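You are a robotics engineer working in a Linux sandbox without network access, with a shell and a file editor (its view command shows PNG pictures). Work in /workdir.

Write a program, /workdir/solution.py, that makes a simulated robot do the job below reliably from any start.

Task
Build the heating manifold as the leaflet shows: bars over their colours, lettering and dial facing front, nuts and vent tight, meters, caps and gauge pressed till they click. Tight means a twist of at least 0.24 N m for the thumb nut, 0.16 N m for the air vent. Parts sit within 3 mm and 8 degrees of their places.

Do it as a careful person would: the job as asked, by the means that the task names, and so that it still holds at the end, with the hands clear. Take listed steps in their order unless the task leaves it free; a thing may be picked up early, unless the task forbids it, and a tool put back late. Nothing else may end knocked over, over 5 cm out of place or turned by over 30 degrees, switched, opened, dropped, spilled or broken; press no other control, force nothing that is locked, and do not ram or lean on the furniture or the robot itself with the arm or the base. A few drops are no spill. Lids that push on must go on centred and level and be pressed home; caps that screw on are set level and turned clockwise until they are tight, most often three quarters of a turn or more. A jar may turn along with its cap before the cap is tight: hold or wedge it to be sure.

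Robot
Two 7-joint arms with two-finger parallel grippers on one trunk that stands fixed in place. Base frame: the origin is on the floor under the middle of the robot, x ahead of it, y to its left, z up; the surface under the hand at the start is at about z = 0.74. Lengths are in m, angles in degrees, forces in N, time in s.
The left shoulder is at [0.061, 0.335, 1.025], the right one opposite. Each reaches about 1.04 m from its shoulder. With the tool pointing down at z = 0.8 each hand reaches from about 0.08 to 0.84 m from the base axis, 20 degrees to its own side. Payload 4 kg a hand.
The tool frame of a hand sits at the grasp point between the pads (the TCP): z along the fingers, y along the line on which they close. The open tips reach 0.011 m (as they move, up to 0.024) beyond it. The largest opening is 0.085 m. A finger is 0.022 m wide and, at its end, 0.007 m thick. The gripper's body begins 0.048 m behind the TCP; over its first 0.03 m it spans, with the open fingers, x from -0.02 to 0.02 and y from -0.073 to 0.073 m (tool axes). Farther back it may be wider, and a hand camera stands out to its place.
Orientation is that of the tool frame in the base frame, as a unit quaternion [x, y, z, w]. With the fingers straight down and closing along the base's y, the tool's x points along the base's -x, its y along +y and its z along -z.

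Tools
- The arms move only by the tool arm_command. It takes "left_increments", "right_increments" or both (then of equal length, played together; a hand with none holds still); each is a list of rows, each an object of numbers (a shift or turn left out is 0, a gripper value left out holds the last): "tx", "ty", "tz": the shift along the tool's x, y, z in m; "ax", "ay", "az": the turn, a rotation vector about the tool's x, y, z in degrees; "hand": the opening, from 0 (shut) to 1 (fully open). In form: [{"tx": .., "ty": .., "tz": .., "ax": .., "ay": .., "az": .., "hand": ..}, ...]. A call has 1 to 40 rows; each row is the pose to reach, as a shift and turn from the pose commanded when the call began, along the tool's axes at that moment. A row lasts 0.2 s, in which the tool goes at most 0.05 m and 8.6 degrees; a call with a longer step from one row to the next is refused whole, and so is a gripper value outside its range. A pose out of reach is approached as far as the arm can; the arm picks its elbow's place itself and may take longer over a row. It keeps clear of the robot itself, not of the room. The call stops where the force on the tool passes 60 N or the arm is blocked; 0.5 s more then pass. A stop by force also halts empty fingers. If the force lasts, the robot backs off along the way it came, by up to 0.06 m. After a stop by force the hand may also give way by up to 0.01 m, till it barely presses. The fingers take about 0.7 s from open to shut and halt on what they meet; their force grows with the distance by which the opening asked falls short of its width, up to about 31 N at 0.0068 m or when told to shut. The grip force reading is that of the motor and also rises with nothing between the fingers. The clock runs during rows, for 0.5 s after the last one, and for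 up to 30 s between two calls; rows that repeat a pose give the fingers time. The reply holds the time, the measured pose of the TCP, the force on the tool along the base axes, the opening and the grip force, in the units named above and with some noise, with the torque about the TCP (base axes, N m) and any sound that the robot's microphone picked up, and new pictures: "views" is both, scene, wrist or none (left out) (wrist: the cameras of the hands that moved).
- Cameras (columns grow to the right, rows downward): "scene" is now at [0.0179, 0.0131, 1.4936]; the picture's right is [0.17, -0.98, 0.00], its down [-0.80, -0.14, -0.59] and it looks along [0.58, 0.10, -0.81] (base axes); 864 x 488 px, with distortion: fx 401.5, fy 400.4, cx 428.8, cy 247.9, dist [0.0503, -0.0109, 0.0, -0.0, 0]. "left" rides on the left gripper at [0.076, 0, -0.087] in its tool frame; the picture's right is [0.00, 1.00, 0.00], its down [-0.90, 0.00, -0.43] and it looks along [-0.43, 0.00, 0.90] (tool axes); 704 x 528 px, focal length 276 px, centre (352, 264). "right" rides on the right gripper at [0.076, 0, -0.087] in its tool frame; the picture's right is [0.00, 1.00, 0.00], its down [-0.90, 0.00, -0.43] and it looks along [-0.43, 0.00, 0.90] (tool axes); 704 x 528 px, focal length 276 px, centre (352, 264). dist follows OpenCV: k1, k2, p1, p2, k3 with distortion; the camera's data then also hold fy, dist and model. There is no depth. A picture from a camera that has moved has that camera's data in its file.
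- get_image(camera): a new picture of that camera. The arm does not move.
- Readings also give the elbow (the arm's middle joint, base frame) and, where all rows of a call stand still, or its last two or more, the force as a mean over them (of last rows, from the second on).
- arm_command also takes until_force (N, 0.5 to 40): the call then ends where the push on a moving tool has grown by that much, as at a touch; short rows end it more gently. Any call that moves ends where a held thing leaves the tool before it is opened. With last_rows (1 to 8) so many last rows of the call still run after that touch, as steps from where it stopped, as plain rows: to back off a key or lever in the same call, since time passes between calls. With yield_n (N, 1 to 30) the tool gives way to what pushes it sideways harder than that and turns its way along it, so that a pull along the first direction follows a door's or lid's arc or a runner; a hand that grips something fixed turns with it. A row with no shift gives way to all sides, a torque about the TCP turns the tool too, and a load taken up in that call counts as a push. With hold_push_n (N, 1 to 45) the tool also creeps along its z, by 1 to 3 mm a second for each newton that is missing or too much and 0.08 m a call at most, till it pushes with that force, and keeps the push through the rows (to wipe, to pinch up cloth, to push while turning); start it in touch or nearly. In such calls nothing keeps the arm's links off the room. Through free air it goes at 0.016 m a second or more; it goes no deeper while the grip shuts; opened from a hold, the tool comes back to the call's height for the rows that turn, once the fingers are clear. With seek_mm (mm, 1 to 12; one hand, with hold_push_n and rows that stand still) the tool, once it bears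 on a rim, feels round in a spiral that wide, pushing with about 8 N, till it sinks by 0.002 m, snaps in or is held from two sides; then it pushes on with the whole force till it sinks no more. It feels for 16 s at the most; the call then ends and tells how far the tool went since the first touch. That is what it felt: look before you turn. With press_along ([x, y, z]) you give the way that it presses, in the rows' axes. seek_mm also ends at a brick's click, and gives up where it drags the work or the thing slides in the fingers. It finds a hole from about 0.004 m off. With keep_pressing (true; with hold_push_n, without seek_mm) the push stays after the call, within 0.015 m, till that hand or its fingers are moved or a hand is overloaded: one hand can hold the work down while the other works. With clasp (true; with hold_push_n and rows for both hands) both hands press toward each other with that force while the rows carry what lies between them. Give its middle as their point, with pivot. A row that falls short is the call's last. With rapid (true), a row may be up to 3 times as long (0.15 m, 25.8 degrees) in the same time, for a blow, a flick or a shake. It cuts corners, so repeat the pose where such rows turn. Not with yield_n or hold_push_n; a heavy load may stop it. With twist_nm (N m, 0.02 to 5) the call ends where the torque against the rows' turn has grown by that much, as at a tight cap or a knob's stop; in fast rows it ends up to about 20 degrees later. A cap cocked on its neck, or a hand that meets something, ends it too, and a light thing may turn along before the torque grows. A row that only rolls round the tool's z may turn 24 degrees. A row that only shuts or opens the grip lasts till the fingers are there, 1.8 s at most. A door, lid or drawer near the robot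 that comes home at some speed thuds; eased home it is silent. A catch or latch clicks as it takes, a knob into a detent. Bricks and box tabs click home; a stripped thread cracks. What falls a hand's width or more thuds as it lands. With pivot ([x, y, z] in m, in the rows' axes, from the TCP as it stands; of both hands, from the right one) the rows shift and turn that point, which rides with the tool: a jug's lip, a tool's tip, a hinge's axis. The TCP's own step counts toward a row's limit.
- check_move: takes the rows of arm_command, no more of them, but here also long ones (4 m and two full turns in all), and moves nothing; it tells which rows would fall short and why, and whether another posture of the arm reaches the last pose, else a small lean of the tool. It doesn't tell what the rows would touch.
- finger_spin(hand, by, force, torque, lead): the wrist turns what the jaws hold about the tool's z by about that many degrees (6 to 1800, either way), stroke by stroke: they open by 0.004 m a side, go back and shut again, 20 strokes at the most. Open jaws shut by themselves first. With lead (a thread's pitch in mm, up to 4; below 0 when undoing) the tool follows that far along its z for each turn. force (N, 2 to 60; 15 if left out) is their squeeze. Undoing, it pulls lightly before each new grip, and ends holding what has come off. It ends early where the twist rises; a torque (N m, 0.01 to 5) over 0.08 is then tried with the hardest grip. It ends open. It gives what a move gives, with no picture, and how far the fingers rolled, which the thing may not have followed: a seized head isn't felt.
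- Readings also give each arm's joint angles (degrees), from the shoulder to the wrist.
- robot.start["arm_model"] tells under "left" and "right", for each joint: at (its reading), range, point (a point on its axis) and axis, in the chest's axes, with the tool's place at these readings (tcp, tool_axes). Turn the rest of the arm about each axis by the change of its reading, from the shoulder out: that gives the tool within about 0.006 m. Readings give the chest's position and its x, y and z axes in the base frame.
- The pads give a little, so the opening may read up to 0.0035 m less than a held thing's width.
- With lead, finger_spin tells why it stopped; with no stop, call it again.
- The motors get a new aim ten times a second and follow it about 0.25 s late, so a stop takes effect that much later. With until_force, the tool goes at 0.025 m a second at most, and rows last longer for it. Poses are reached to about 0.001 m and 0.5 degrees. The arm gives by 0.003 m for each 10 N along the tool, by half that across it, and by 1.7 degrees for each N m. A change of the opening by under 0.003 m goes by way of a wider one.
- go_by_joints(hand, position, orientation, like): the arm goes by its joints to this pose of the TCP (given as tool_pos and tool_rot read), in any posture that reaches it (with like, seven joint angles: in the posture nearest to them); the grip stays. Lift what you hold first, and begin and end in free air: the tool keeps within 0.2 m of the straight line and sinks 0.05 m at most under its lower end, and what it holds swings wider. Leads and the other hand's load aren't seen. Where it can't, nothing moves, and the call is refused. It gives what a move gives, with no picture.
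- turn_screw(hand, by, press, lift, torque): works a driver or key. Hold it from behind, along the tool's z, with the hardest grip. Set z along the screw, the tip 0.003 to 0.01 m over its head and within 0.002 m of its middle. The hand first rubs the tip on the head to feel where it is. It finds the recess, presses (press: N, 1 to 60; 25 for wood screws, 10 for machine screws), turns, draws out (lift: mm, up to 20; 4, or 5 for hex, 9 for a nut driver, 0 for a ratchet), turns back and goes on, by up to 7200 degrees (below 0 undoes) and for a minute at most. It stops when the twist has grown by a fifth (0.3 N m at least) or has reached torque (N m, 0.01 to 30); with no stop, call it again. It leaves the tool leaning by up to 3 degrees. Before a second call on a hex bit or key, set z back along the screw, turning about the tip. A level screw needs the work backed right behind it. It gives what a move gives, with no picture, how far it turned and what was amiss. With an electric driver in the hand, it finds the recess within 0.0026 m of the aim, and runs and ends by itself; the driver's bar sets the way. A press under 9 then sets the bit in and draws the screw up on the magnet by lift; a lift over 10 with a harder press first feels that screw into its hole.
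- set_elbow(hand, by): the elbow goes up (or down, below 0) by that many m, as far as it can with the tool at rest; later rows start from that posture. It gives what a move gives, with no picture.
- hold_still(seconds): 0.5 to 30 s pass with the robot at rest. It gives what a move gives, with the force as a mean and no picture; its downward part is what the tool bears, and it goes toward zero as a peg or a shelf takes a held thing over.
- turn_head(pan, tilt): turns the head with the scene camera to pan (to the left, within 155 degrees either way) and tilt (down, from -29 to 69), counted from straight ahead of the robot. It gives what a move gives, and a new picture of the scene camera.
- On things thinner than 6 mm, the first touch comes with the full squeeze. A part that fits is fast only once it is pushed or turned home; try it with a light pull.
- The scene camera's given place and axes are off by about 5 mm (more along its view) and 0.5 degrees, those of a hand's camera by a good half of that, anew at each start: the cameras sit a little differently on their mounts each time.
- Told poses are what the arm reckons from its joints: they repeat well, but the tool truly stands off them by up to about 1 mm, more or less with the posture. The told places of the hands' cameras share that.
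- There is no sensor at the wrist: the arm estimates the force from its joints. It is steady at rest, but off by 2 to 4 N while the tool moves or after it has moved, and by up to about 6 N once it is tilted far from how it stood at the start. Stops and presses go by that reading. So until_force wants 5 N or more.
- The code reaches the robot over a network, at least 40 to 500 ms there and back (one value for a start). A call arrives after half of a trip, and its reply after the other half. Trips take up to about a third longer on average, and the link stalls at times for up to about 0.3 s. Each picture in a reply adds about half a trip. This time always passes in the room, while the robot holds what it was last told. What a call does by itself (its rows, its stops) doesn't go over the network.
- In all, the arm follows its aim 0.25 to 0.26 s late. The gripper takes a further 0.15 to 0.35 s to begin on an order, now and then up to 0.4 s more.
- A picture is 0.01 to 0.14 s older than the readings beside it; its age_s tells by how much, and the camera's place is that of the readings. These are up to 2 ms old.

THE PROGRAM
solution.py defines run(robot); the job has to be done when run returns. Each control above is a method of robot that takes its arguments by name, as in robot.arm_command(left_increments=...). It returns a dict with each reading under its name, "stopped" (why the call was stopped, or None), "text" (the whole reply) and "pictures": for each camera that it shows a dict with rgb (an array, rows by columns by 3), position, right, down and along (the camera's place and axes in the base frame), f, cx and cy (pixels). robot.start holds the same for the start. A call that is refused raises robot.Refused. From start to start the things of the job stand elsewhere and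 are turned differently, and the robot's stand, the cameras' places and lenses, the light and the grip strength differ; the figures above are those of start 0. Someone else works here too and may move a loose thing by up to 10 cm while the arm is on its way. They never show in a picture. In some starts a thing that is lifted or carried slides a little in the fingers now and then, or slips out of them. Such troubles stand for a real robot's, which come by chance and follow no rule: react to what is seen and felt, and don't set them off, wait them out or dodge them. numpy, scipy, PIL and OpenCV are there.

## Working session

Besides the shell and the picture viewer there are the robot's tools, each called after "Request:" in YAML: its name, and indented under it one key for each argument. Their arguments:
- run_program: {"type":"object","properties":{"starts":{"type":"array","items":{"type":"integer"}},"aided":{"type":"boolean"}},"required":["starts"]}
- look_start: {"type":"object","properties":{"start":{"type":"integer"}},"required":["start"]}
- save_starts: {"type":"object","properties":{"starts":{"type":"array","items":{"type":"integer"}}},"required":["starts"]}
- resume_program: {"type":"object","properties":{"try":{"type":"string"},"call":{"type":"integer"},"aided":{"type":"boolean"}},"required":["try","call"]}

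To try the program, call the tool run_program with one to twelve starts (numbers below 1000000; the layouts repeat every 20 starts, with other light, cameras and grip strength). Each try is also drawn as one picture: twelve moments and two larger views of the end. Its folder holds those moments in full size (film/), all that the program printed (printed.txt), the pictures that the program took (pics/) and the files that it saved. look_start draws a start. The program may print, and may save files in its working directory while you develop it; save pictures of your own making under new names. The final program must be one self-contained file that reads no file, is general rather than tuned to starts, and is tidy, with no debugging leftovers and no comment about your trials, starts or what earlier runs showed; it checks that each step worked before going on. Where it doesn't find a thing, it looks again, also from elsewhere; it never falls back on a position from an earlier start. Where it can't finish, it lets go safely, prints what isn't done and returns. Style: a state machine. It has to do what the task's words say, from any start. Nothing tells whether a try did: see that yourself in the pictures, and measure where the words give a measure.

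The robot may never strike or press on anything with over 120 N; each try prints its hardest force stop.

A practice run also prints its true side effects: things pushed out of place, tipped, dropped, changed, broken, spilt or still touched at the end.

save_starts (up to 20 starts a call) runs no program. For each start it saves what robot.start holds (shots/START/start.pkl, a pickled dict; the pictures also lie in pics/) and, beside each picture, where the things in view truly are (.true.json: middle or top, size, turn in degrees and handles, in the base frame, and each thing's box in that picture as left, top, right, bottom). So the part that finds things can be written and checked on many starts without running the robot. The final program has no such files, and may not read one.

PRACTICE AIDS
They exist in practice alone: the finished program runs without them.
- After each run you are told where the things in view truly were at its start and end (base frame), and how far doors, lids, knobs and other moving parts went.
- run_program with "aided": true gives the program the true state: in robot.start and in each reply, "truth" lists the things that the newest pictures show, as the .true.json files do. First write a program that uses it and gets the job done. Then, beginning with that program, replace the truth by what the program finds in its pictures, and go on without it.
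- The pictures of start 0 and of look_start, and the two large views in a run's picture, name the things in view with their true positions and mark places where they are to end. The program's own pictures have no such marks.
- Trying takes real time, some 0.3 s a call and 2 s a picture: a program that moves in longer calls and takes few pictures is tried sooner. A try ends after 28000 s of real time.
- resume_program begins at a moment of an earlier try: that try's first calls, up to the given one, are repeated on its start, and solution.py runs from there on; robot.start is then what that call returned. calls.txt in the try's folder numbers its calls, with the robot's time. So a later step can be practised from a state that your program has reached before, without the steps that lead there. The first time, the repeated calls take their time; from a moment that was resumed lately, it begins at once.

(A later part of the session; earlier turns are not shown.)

```bash
cd /workdir && ls -la . src dev && wc -l src/*.py
```

```text
.:
total 124
drwxr-xr-x  9 agent agent  4096 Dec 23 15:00 .
drwxr-xr-x 22 root  root   4096 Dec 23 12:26 ..
drwxr-xr-x  2 agent agent  4096 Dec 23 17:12 dev
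drwxr-xr-x  2 agent agent  4096 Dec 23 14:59 pics
drwxr-xr-x 34 agent agent  4096 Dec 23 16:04 runs
drwxr-xr-x 22 agent agent  4096 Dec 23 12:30 shots
-rw-r--r--  1 agent agent 81425 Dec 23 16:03 solution.py
drwxr-xr-x  2 agent agent  4096 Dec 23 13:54 src
drwxr-xr-x  2 agent agent  4096 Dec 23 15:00 src_v1
drwxr-xr-x  3 agent agent  4096 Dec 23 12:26 start0

dev:
total 23348
drwxr-xr-x 2 agent agent    4096 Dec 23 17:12 .
drwxr-xr-x 9 agent agent    4096 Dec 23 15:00 ..
-rw-r--r-- 1 agent agent 3331589 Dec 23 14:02 a.png
-rw-r--r-- 1 agent agent 1144406 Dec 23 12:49 b.png
-rw-r--r-- 1 agent agent    2427 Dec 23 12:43 ba.py
-rw-r--r-- 1 agent agent 2944703 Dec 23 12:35 c.png
-rw-r--r-- 1 agent agent     478 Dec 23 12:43 cal0.pkl
-rw-r--r-- 1 agent agent     806 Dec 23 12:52 cal1.pkl
-rw-r--r-- 1 agent agent     893 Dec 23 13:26 cal_0.pkl
-rw-r--r-- 1 agent agent     893 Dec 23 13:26 cal_1.pkl
-rw-r--r-- 1 agent agent     893 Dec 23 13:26 cal_10.pkl
-rw-r--r-- 1 agent agent     893 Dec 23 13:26 cal_12.pkl
-rw-r--r-- 1 agent agent     893 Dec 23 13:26 cal_14.pkl
-rw-r--r-- 1 agent agent     893 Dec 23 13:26 cal_16.pkl
-rw-r--r-- 1 agent agent     893 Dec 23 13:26 cal_19.pkl
-rw-r--r-- 1 agent agent     893 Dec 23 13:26 cal_2.pkl
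-rw-r--r-- 1 agent agent     893 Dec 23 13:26 cal_3.pkl
-rw-r--r-- 1 agent agent     893 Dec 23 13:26 cal_4.pkl
-rw-r--r-- 1 agent agent     893 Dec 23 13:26 cal_5.pkl
-rw-r--r-- 1 agent agent     893 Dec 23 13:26 cal_7.pkl
-rw-r--r-- 1 agent agent 2090460 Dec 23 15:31 ds.pk
-rw-r--r-- 1 agent agent    2109 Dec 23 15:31 ds.py
-rw-r--r-- 1 agent agent    1247 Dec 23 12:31 geo.py
-rw-r--r-- 1 agent agent      99 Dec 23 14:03 h1.py
-rw-r--r-- 1 agent agent    3622 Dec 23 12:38 klib.py
-rwxr-xr-x 1 agent agent     473 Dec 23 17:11 lg.sh
-rw-r--r-- 1 agent agent    3107 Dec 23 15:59 lib.py
-rw-r--r-- 1 agent agent 2404696 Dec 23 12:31 m0.png
-rw-r--r-- 1 agent agent 2444940 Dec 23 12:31 m1.png
-rw-r--r-- 1 agent agent 4285695 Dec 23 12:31 m2.png
-rw-r--r-- 1 agent agent 2448062 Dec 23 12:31 m3.png
-rw-r--r-- 1 agent agent 2598169 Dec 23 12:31 m4.png
-rw-r--r-- 1 agent agent    1753 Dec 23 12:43 meas.py
-rw-r--r-- 1 agent agent     576 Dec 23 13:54 mk.py
-rw-r--r-- 1 agent agent    1254 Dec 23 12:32 mlib.py
-rw-r--r-- 1 agent agent     731 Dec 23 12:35 mont.py
-rw-r--r-- 1 agent agent    1146 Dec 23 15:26 slides.py
-rw-r--r-- 1 agent agent     269 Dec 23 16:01 sub.py
-rw-r--r-- 1 agent agent     679 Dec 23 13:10 sv.py
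-rw-r--r-- 1 agent agent    2340 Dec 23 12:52 t1.py
-rw-r--r-- 1 agent agent     891 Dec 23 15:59 t10.py
-rw-r--r-- 1 agent agent     988 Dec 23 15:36 t11.py
-rw-r--r-- 1 agent agent    1256 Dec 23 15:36 t12.py
-rw-r--r-- 1 agent agent    1018 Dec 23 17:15 t13.py
-rw-r--r-- 1 agent agent     655 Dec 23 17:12 t14.py
-rw-r--r-- 1 agent agent    2250 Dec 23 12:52 t2.py
-rw-r--r-- 1 agent agent    3190 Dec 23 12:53 t3.py
-rw-r--r-- 1 agent agent    1953 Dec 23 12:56 t4.py
-rw-r--r-- 1 agent agent     435 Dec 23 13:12 t5.py
-rw-r--r-- 1 agent agent    1166 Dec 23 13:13 t6.py
-rw-r--r-- 1 agent agent    1619 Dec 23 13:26 t7.py
-rw-r--r-- 1 agent agent    1586 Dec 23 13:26 t8.py
-rw-r--r-- 1 agent agent    1005 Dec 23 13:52 t9.py
-rw-r--r-- 1 agent agent    6197 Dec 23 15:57 tail.py
-rw-r--r-- 1 agent agent    6023 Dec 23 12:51 vis0.py

src:
total 96
drwxr-xr-x 2 agent agent  4096 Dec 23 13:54 .
drwxr-xr-x 9 agent agent  4096 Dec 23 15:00 ..
-rw-r--r-- 1 agent agent  7250 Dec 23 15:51 a_geom.py
-rw-r--r-- 1 agent agent 11533 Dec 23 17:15 b_parts.py
-rw-r--r-- 1 agent agent 10786 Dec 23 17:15 c_vision.py
-rw-r--r-- 1 agent agent 10025 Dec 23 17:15 d_bench.py
-rw-r--r-- 1 agent agent  8741 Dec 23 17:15 e_arm.py
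-rw-r--r-- 1 agent agent  6813 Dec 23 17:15 f_plan.py
-rw-r--r-- 1 agent agent 22038 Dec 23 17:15 g_machine.py
  178 src/a_geom.py
  216 src/b_parts.py
  199 src/c_vision.py
  184 src/d_bench.py
  177 src/e_arm.py
  139 src/f_plan.py
  474 src/g_machine.py
 1567 total
```

```bash
cd /workdir && cat src/a_geom.py src/b_parts.py
```

```text
import copy
import itertools
from dataclasses import dataclass, field
from functools import lru_cache

import cv2
import numpy as np
from scipy.spatial.transform import Rotation

# ----------------------------------------------------------------------------
# Poses. Lengths are in mm and angles in degrees; a pose is a 4 x 4 matrix.
# ----------------------------------------------------------------------------

inv = np.linalg.inv
norm = np.linalg.norm


def pose(x=0.0, y=0.0, z=0.0, yaw=0.0, pitch=0.0, roll=0.0):
    a, b, c = np.radians([yaw, pitch, roll])
    ca, sa, cb, sb, cc, sc = np.cos(a), np.sin(a), np.cos(b), np.sin(b), np.cos(c), np.sin(c)
    return np.array([[ca * cb, ca * sb * sc - sa * cc, ca * sb * cc + sa * sc, x],
                     [sa * cb, sa * sb * sc + ca * cc, sa * sb * cc - ca * sc, y],
                     [-sb, cb * sc, cb * cc, z],
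                     [0.0, 0.0, 0.0, 1.0]])


def frame(matrix, position):
    result = np.eye(4)
    result[:3, :3] = matrix
    result[:3, 3] = position
    return result


def carry(place, points):
    return np.asarray(points, float) @ place[:3, :3].T + place[:3, 3]


def raised(place, height):
    return pose(z=height) @ place


def tool_pose(x, y, z, yaw, lean=0.0, roll=0.0):
    """Fingers down; at yaw 0 the hand camera is on the robot's side, and a lean points the fingers away from it."""
    return pose(x, y, z, yaw, -lean, roll) @ pose(pitch=180)


def wrap(angle):
    return (angle + 180.0) % 360.0 - 180.0


def heading(vector):
    return np.degrees(np.arctan2(vector[1], vector[0]))


def yaw_of(place):
    return heading(place[:2, 1]) - 90.0


def tilt_of(place):
    return np.degrees(np.arccos(np.clip(place[2, 2], -1.0, 1.0)))


def alike(a, b, distance, angle):
    step = inv(a) @ b
    return norm(step[:3, 3]) < distance and np.trace(step) > 2 + 2 * np.cos(np.radians(angle))


def apart(a, b):
    """Level distance between two poses."""
    return norm(a[:2, 3] - b[:2, 3])


# ----------------------------------------------------------------------------
# Shapes: unions of convex prisms, for edge matching, hiding and clearance.
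# ----------------------------------------------------------------------------

def circle(radius, x=0.0, y=0.0, sides=24, first=0.0):
    angles = np.radians(first + np.arange(sides) * 360.0 / sides)
    return np.c_[x + radius * np.cos(angles), y + radius * np.sin(angles)]


def hexagon(across, x=0.0, y=0.0, first=0.0):
    return circle(across / np.sqrt(3.0), x, y, 6, first)


def rectangle(length, width, x=0.0, y=0.0):
    return np.array([[-1, -1], [1, -1], [1, 1], [-1, 1]]) * [length / 2, width / 2] + [x, y]


ALONG_X = frame([[0, 0, 1], [1, 0, 0], [0, 1, 0]], 0)   # outline in (y, z), drawn along x
ALONG_Y = frame([[1, 0, 0], [0, 0, -1], [0, 1, 0]], 0)  # outline in (x, z), drawn along -y


class Prism:
    """An outline drawn from `low` to `high`, with further outlines `on` its top and `under` it."""

    def __init__(self, outline, low, high, on=(), under=(), place=np.eye(4), step=2.5):
        outline = cv2.convexHull(np.float32(outline))[:, 0].astype(float)
        count = len(outline)
        sides = np.roll(outline, -1, 0) - outline
        normals = np.c_[sides[:, 1], -sides[:, 0], np.zeros(count)] / norm(sides, axis=1)[:, None]
        offsets = np.r_[(normals[:, :2] * outline).sum(1), high, -low]
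        self.normals = np.r_[normals, [[0, 0, 1], [0, 0, -1]]] @ place[:3, :3].T
        self.offsets = offsets + self.normals @ place[:3, 3]
        self.corners = carry(place, [(*p, z) for p in outline for z in (low, high)])
        top, bottom = count, count + 1
        lines = []
        for i, (a, b) in enumerate(zip(outline, np.roll(outline, -1, 0))):
            lines += [((*a, high), (*b, high), i, top, True), ((*a, low), (*b, low), i, bottom, True),
                      ((*a, low), (*a, high), i, (i - 1) % count, count <= 6)]
        for marks, z, face in ((on, high, top), (under, low, bottom)):
            lines += [((*a, z), (*b, z), face, face, True) for mark in marks for a, b in zip(mark, np.roll(mark, -1, 0))]
        points, tangents, faces, creases = [], [], [], []
        for a, b, one, other, crease in lines:
            run = np.subtract(b, a)
            pieces = max(1, round(norm(run) / step))
            points.append(a + run * ((np.arange(pieces) + 0.5) / pieces)[:, None])
            tangents += [run / norm(run)] * pieces
            faces += [(one, other)] * pieces
            creases += [crease] * pieces
        self.points = carry(place, np.vstack(points))
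        self.tangents = np.array(tangents) @ place[:3, :3].T
        self.faces, self.creases = np.array(faces), np.array(creases)

    def moved(self, place):
        other = copy.copy(self)
        other.normals = self.normals @ place[:3, :3].T
        other.offsets = self.offsets + other.normals @ place[:3, 3]
        other.corners, other.points = carry(place, self.corners), carry(place, self.points)
        other.tangents = self.tangents @ place[:3, :3].T
        return other


class Shape:
    """`drawn` prisms give edges to match; `plain` ones only hide things and take up room."""

    def __init__(self, drawn, plain=()):
        self.drawn, self.plain = list(drawn), list(plain)
        self.prisms = prisms = self.drawn + self.plain
        self.normals = np.vstack([p.normals for p in prisms])
        self.offsets = np.concatenate([p.offsets for p in prisms])
        self.firsts = np.cumsum([0] + [len(p.offsets) for p in prisms[:-1]])
        self.corners = np.vstack([p.corners for p in prisms])
        self.skin = np.vstack([self.corners] + [p.points for p in prisms])
        self.radius = norm(self.corners, axis=1).max()

    def moved(self, place):
        return Shape([p.moved(place) for p in self.drawn], [p.moved(place) for p in self.plain])

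    def __add__(self, other):
        return Shape(self.drawn + other.drawn, self.plain + other.plain)

    def edges(self, eye):
        """Points and directions of the edges that show from `eye`."""
        points, tangents = [], []
        for prism in self.drawn:
            front = (prism.normals @ eye > prism.offsets)[prism.faces]
            shown = (front[:, 0] ^ front[:, 1]) | (prism.creases & front.all(1))
            points.append(prism.points[shown])
            tangents.append(prism.tangents[shown])
        points, tangents = np.vstack(points), np.vstack(tangents)
        free = ~self.hides(eye, points, -0.15)
        return points[free], tangents[free]

    def hides(self, eye, points, margin):
        """Which of the points the shape, grown by `margin`, hides from `eye`."""
        slope = (points - eye) @ self.normals.T
        slope[slope == 0] = 1e-9
        share = (self.offsets + margin - self.normals @ eye) / slope
        enter = np.maximum.reduceat(np.where(slope < 0, share, 0.0), self.firsts, 1)
        leave = np.minimum.reduceat(np.where(slope > 0, share, 1.0), self.firsts, 1)
        return (np.maximum(enter, 0.0) < np.minimum(leave, 1.0)).any(1)

    def gap(self, points):
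        """A lower bound of each point's distance from the shape; below 0 inside."""
        return np.maximum.reduceat(points @ self.normals.T - self.offsets, self.firsts, 1).min(1)


# ----------------------------------------------------------------------------
# The gripper and its grips
# ----------------------------------------------------------------------------

FULL_OPENING = 85
INSET = 4.0              # a part is pinched this far from the finger tips
ALL_ROUND, ACROSS = range(0, 360, 15), (0, 180)
LEANS = (0, 10, -10, 20, -20, 30, -30)


def gripper_tip(width):
    """How far the finger tips reach beyond the TCP at this opening."""
    return np.sqrt(57.15 ** 2 - (width / 2 - 5.4) ** 2) - 32.9


@lru_cache(maxsize=None)
def gripper_shape(width, whole=True):
    """The fingers and the palm; the whole of it includes the wrist and the camera."""
    tip, y = gripper_tip(width), width / 2
    prisms = [Prism(rectangle(40, 80), -100, -47, step=12)]
    if whole:
        prisms += [Prism(circle(42, sides=8), -360, -97, step=30), Prism(rectangle(36, 32, 82), -120, -81, step=12),
                   Prism(rectangle(70, 110, 45), -220, -128, step=30)]
    for side in (1, -1):
        for half, outline in ((11, [(y, tip), (y + 7, tip), (y + 7, tip - 38), (y, tip - 38)]),
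                              (8, [(y + 7, tip - 6), (y + 13, tip - 6), (y + 13, tip - 42), (y + 7, tip - 42)]),
                              (14, [(y, tip - 37), (y + 14, tip - 38), (y + 31, tip - 45), (69, tip - 100), (y, -70)]),
                              (19.5, [(y + 1, tip - 44), (y + 12, tip - 44), (22, -85), (6, -85)])):
            prisms.append(Prism(np.array(outline) * [side, 1], -half, half, place=ALONG_X, step=8))
    return Shape([], prisms)


@dataclass(eq=False)
class Grip:
    place: np.ndarray       # the tool in the part's frame
    width: float            # of the part between the fingers
    opening: int            # of the fingers on their way in and out
    cost: float

    def pinch(self):
        """The middle between the pads' ends, in the tool's frame."""
        return pose(z=gripper_tip(self.width) - INSET)


def grips(width, tip, yaws=ALL_ROUND, leans=LEANS, offsets=(0,), best_lean=0, slack=13):
    """Grips at offsets along a part's x, with the finger tips `tip` above its underside."""
    result = []
    for x, yaw, lean in itertools.product(offsets, yaws, leans):
        slant = np.radians(abs(lean))
        pinch = tool_pose(x, 0, tip + 11 * np.sin(slant) + INSET * np.cos(slant), yaw, lean)
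        result.append(Grip(pinch @ pose(z=INSET - gripper_tip(width)), width, round(width + slack),
                           0.06 * (abs(lean) - best_lean) ** 2 + abs(x)))
    return result


# ----------------------------------------------------------------------------
# The kit and its surroundings. A thing's origin is the middle of its underside.
# ----------------------------------------------------------------------------

BENCH_Z = 740.0
ROW_Y = 45.0             # the bars lie this far before and behind the bracket's middle
STUD_X = 125.0
PORT_X = (-78.0, -28.0, 22.0, 76.0)
CRADLE_Z = 42.0          # the bars' underside above the bench
STAND_Z = 28.0           # the same on their stand
RACK_Z = 5.0             # floor of the rack's holes
RACK_HOLES = [(x, y) for y in (32, -32) for x in (-90, -30, 30, 90)]


@dataclass(eq=False)
class Kind:
    """A sort of thing, in one of the ways in which it can rest."""
    name: str
    shape: Shape
    paint: list                     # colours, each with points that show it
    repeat: int = 0                 # it looks the same after this turn; 0 for a round thing
    grips: list = ()
    signs: list = ()                # what tells its sides apart: a colour, points, and the way that they face
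    part: "Kind" = None             # the same thing upright
    righting: "Way" = None          # how to turn it toward that

    def __post_init__(self):
        self.part = self.part or self


@dataclass(eq=False)
class Way:
    """Held by one of `grips` and let go at `release` from a spot, a part comes to rest there as `result`."""
    grips: list
    release: np.ndarray
    result: Kind


def dots(xs, ys, zs):
    return np.array(list(itertools.product(xs, ys, zs)), float)


def hoops(radius, *heights):
    return np.array([(x, y, z) for z in heights for x, y in circle(radius, sides=8)])


def bracket_kind():
    stripes = [rectangle(220.3, 40.3, 0, side * ROW_Y) for side in (1, -1)]
    prisms = [Prism(rectangle(298.5, 162.8), 2.5, 12, stripes, step=4)]
    for x in (STUD_X, -STUD_X):
        prisms += [Prism(circle(3.8, x, sides=12), 67.5, 97.7), Prism(hexagon(13.8, x, first=30), 12, 67.5)]
        for y in (ROW_Y, -ROW_Y):
            outlines = [rectangle(45.8, 28, y, 26)]
            post = np.array([(16.5, 12), (22.9, 12), (22.9, 60), (19.9, 60), (16.5, 50)])
            outlines += [post * [side, 1] + [y, 0] for side in (1, -1)]
            prisms += [Prism(outline, x - 8.9, x + 8.9, place=ALONG_X, step=4) for outline in outlines]
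    along = np.linspace(-106, 106, 8)
    around = np.r_[dots(along, (-88, 88), [6]), dots((-157, 157), (-75, 75), (0, 6))]
    paint = [("blue", dots(along, (29, 61), [12])), ("red", dots(along, (-29, -61), [12])),
             ("grey", np.r_[dots(along, (-20, 20), [12]), dots((-144, -115, 115, 144), (-76, -45, 45, 76), [12])]),
             ("bench", around)]
    return Kind("bracket", Shape(prisms), paint, 360)


def bar_kind(colour):
    prisms = [Prism(rectangle(272, 31.2), 0, 30.8, step=5)]
    for x, (outer, inner) in zip(PORT_X, [(12.9, 9.25)] * 3 + [(11.25, 6.8)]):
        prisms.append(Prism(circle(outer, x), 30.8, 43.3, [circle(inner, x)]))
    for side in (1, -1):
        prisms.append(Prism(circle(20, 0, 15.8, 16), *sorted((side * 136, side * 145.4)), place=ALONG_X, step=6))
    shape = Shape(prisms, [Prism(rectangle(312, 26), 3, 28, step=8), Prism(rectangle(116, 16, -28), -20, 0, step=8)])
    paint = [(colour, dots((-130, -115, -100, -53, -3, 49, 100, 115, 130), (-11, 11), (6, 26))),
             ("brass", dots((-148, -141, 141, 148), (-9, 9), [20]))]
    return Kind(colour + " bar", shape, paint, 360, grips(32, 8, ACROSS))


def leaflet_kind():
    """The leaflet, from the middle of its foot, with the boxes and the walls that it stands among."""
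    board = Prism([(0, 0), (150, 260), (150, 0)], -212, 212, place=ALONG_Y, step=12)
    room = [Prism(rectangle(200, 1400, 172), 0, 62, step=200), Prism(rectangle(100, 1400, 210), 0, 900, step=200),
            Prism(rectangle(1400, 100, -400, 675), 0, 900, step=200)]
    across = np.linspace(-205, 205, 20)
    beside = np.r_[dots([-7], across, [0]), dots((0, 10, 20, 30), (-222, 222), [0])]
    return Kind("leaflet", Shape([board], room), [("grey", dots([3], across, [5])), ("bench", beside)])


def rack_kind():
    shape = Shape([Prism(rectangle(240, 110), 0, 17, [circle(9.5, *hole) for hole in RACK_HOLES[4:7]], step=4)])
    top = dots((-113, -60, 0, 60, 113), (-48, -10, 10, 48), [17])
    around = np.r_[dots((-130, 130), (-40, 0, 40), [8]), dots((-100, -50, 0, 50), (-65, 70), [8])]
    return Kind("rack", shape, [("wood", top), ("bench", around)], 180)


def strap_kind():
    shape = Shape([Prism(rectangle(135, 20), 5.7, 15.7, [circle(4.8, sides=12)], [circle(4.8, sides=12)])],
                  [Prism(rectangle(5.5, 20, x), 0, 5.7) for x in (-64.75, 64.75)])
    paint = [("grey", dots((-66, -63, -45, -20, 20, 45, 63, 66), (-7, 7), (8, 14))),
             ("bench", np.r_[dots((-78, -74, 74, 78), (-4, 4), [10]), dots((-50, 50), (-22, 22), [10])])]
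    return Kind("strap", shape, paint, 180, grips(20, 3, ACROSS, offsets=(0, 25, -25, 45, -45)))


BRACKET, LEAFLET, RACK, STRAP = bracket_kind(), leaflet_kind(), rack_kind(), strap_kind()
RED_BAR, BLUE_BAR = bar_kind("red"), bar_kind("blue")
LEAFLET_STEPS = Shape([], [Prism(rectangle(10, 424, x - 5), 0, x * 260 / 150, step=200) for x in range(10, 151, 10)]
                      + LEAFLET.shape.plain[:1])
STAND = Kind("stand", Shape([], [Prism(rectangle(250, 70), 0, STAND_Z, step=8)]), [])
NUT = Kind("thumb nut", Shape([Prism(circle(15.5), 0, 17.7, [circle(4.26, sides=12)], [circle(4.26, sides=12)])]),
           [("grey", hoops(12, 3, 15))], 0, grips(31, 4))
INSERT = Kind("insert", Shape([Prism(circle(8.55, sides=16), 0, 12.7), Prism(hexagon(20), 12.7, 24, step=1.5)],
                              [Prism(circle(1.7, sides=6), 24, 30)]),
              [("brass", hoops(6.5, 4, 14, 22))], 60, grips(20, 14.5, range(30, 390, 60)))
CAP = Kind("cap", Shape([Prism(circle(16.8), 0, 36.5, under=[circle(13.1)])]),
           [("blue", hoops(13, 5, 20, 34))], 0, grips(33.6, 16),
           [("dark", hoops(8, 0), (0, 0, -1)), ("lit", hoops(8, 37), (0, 0, 1))])
COLLAR = Kind("collar", Shape([Prism(circle(16.8), 0, 24, [circle(13.1)], [circle(13.1)])]),
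              [("red", hoops(15, 6, 14, 22))], 0, grips(33.6, 8))
METER = Kind("meter", Shape([Prism(circle(8.55, sides=16), 0, 12), Prism(hexagon(22), 12, 22, step=1.5),
                             Prism(circle(8, sides=16), 22, 60)]),
             [("grey", hoops(5, 36, 46, 56))], 60, grips(16, 23.5))
VENT = Kind("air vent", Shape([Prism(circle(6.3, sides=12), 0, 12), Prism(circle(14), 21, 55),
                               Prism(circle(3.6, sides=12), 55, 63.5)], [Prism(circle(10, sides=12), 12, 21)]),
            [("brass", hoops(11, 25, 38, 51))], 0, grips(31, 31))
GAUGE = Kind("gauge", Shape([Prism(circle(6.3, sides=12), 0, 12), Prism(circle(21.5, 0, 48), -11, 11, place=ALONG_Y)],
                            [Prism(circle(9, sides=12), 12, 28)]),
             [("grey", dots((-13, 0, 13), (-7, 7), (36, 48, 60)))], 360, grips(22, 38, ACROSS))
SCATTERED = (STRAP, NUT, INSERT, CAP, COLLAR)
RACKED = [(kind, pose(*hole, RACK_Z, 30 * (kind is METER)))
          for kind, hole in zip((METER, METER, METER, GAUGE, VENT), RACK_HOLES[:4] + RACK_HOLES[7:])]


def fallen(kind, name, rest, repeat, plain_grips, righting):
    """The kind as it is when its upright frame lies at `rest`."""
    paint = [(colour, carry(rest, points)) for colour, points in kind.paint]
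    signs = [(colour, carry(rest, points), rest[:3, :3] @ normal) for colour, points, normal in kind.signs]
    return Kind(f"{kind.name} {name}", kind.shape.moved(rest), paint, repeat, plain_grips, signs, kind, righting)


def quarter_turn(width, tip):
    """Grips that lean toward -x, so that a part can be turned with that side up."""
    return grips(width, tip, [0], (45, 30, 20), best_lean=45) + grips(width, tip, [180], (-45, -60), best_lean=45)


def lying(kind, width, axis, waist, pitch=-90):
    """A part on its side, its top toward -x; `axis` is the height of the point `waist` above its foot."""
    rest = pose(z=axis, pitch=pitch) @ pose(z=-waist)
    tip, length = max(2.0, axis - 12), kind.shape.corners[:, 2].max()
    plain_grips = grips(width, tip, ACROSS) + grips(length, tip, (90, 270), offsets=[waist - length / 2], best_lean=-10)
    return fallen(kind, "on its side", rest, 360, plain_grips, Way(quarter_turn(width, tip), inv(rest), kind))


LYING_CAP = lying(CAP, 33.6, 16.8, 20)
FALLEN = [
    LYING_CAP, lying(COLLAR, 33.6, 16.8, 14), lying(NUT, 31, 15.5, 13), lying(INSERT, 21.5, 10, 18),
    lying(METER, 16, 9.7, 38, -94), lying(VENT, 31, 15, 38),
    fallen(CAP, "upside down", pose(z=37, pitch=180), 0, grips(33.6, 12),
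           Way(quarter_turn(33.6, 8), pose(-17, 0, 16.8, pitch=90), LYING_CAP)),
    fallen(STRAP, "on its side", pose(0, -10.7, 10, roll=-90), 360, grips(10, 6, ACROSS, offsets=(0, 30, -30)),
           Way(grips(10, 12, ACROSS, [0], (0, 30, -30), slack=7), pose(0, 10, 0, roll=54) @ pose(0, 10.7), STRAP)),
]
```

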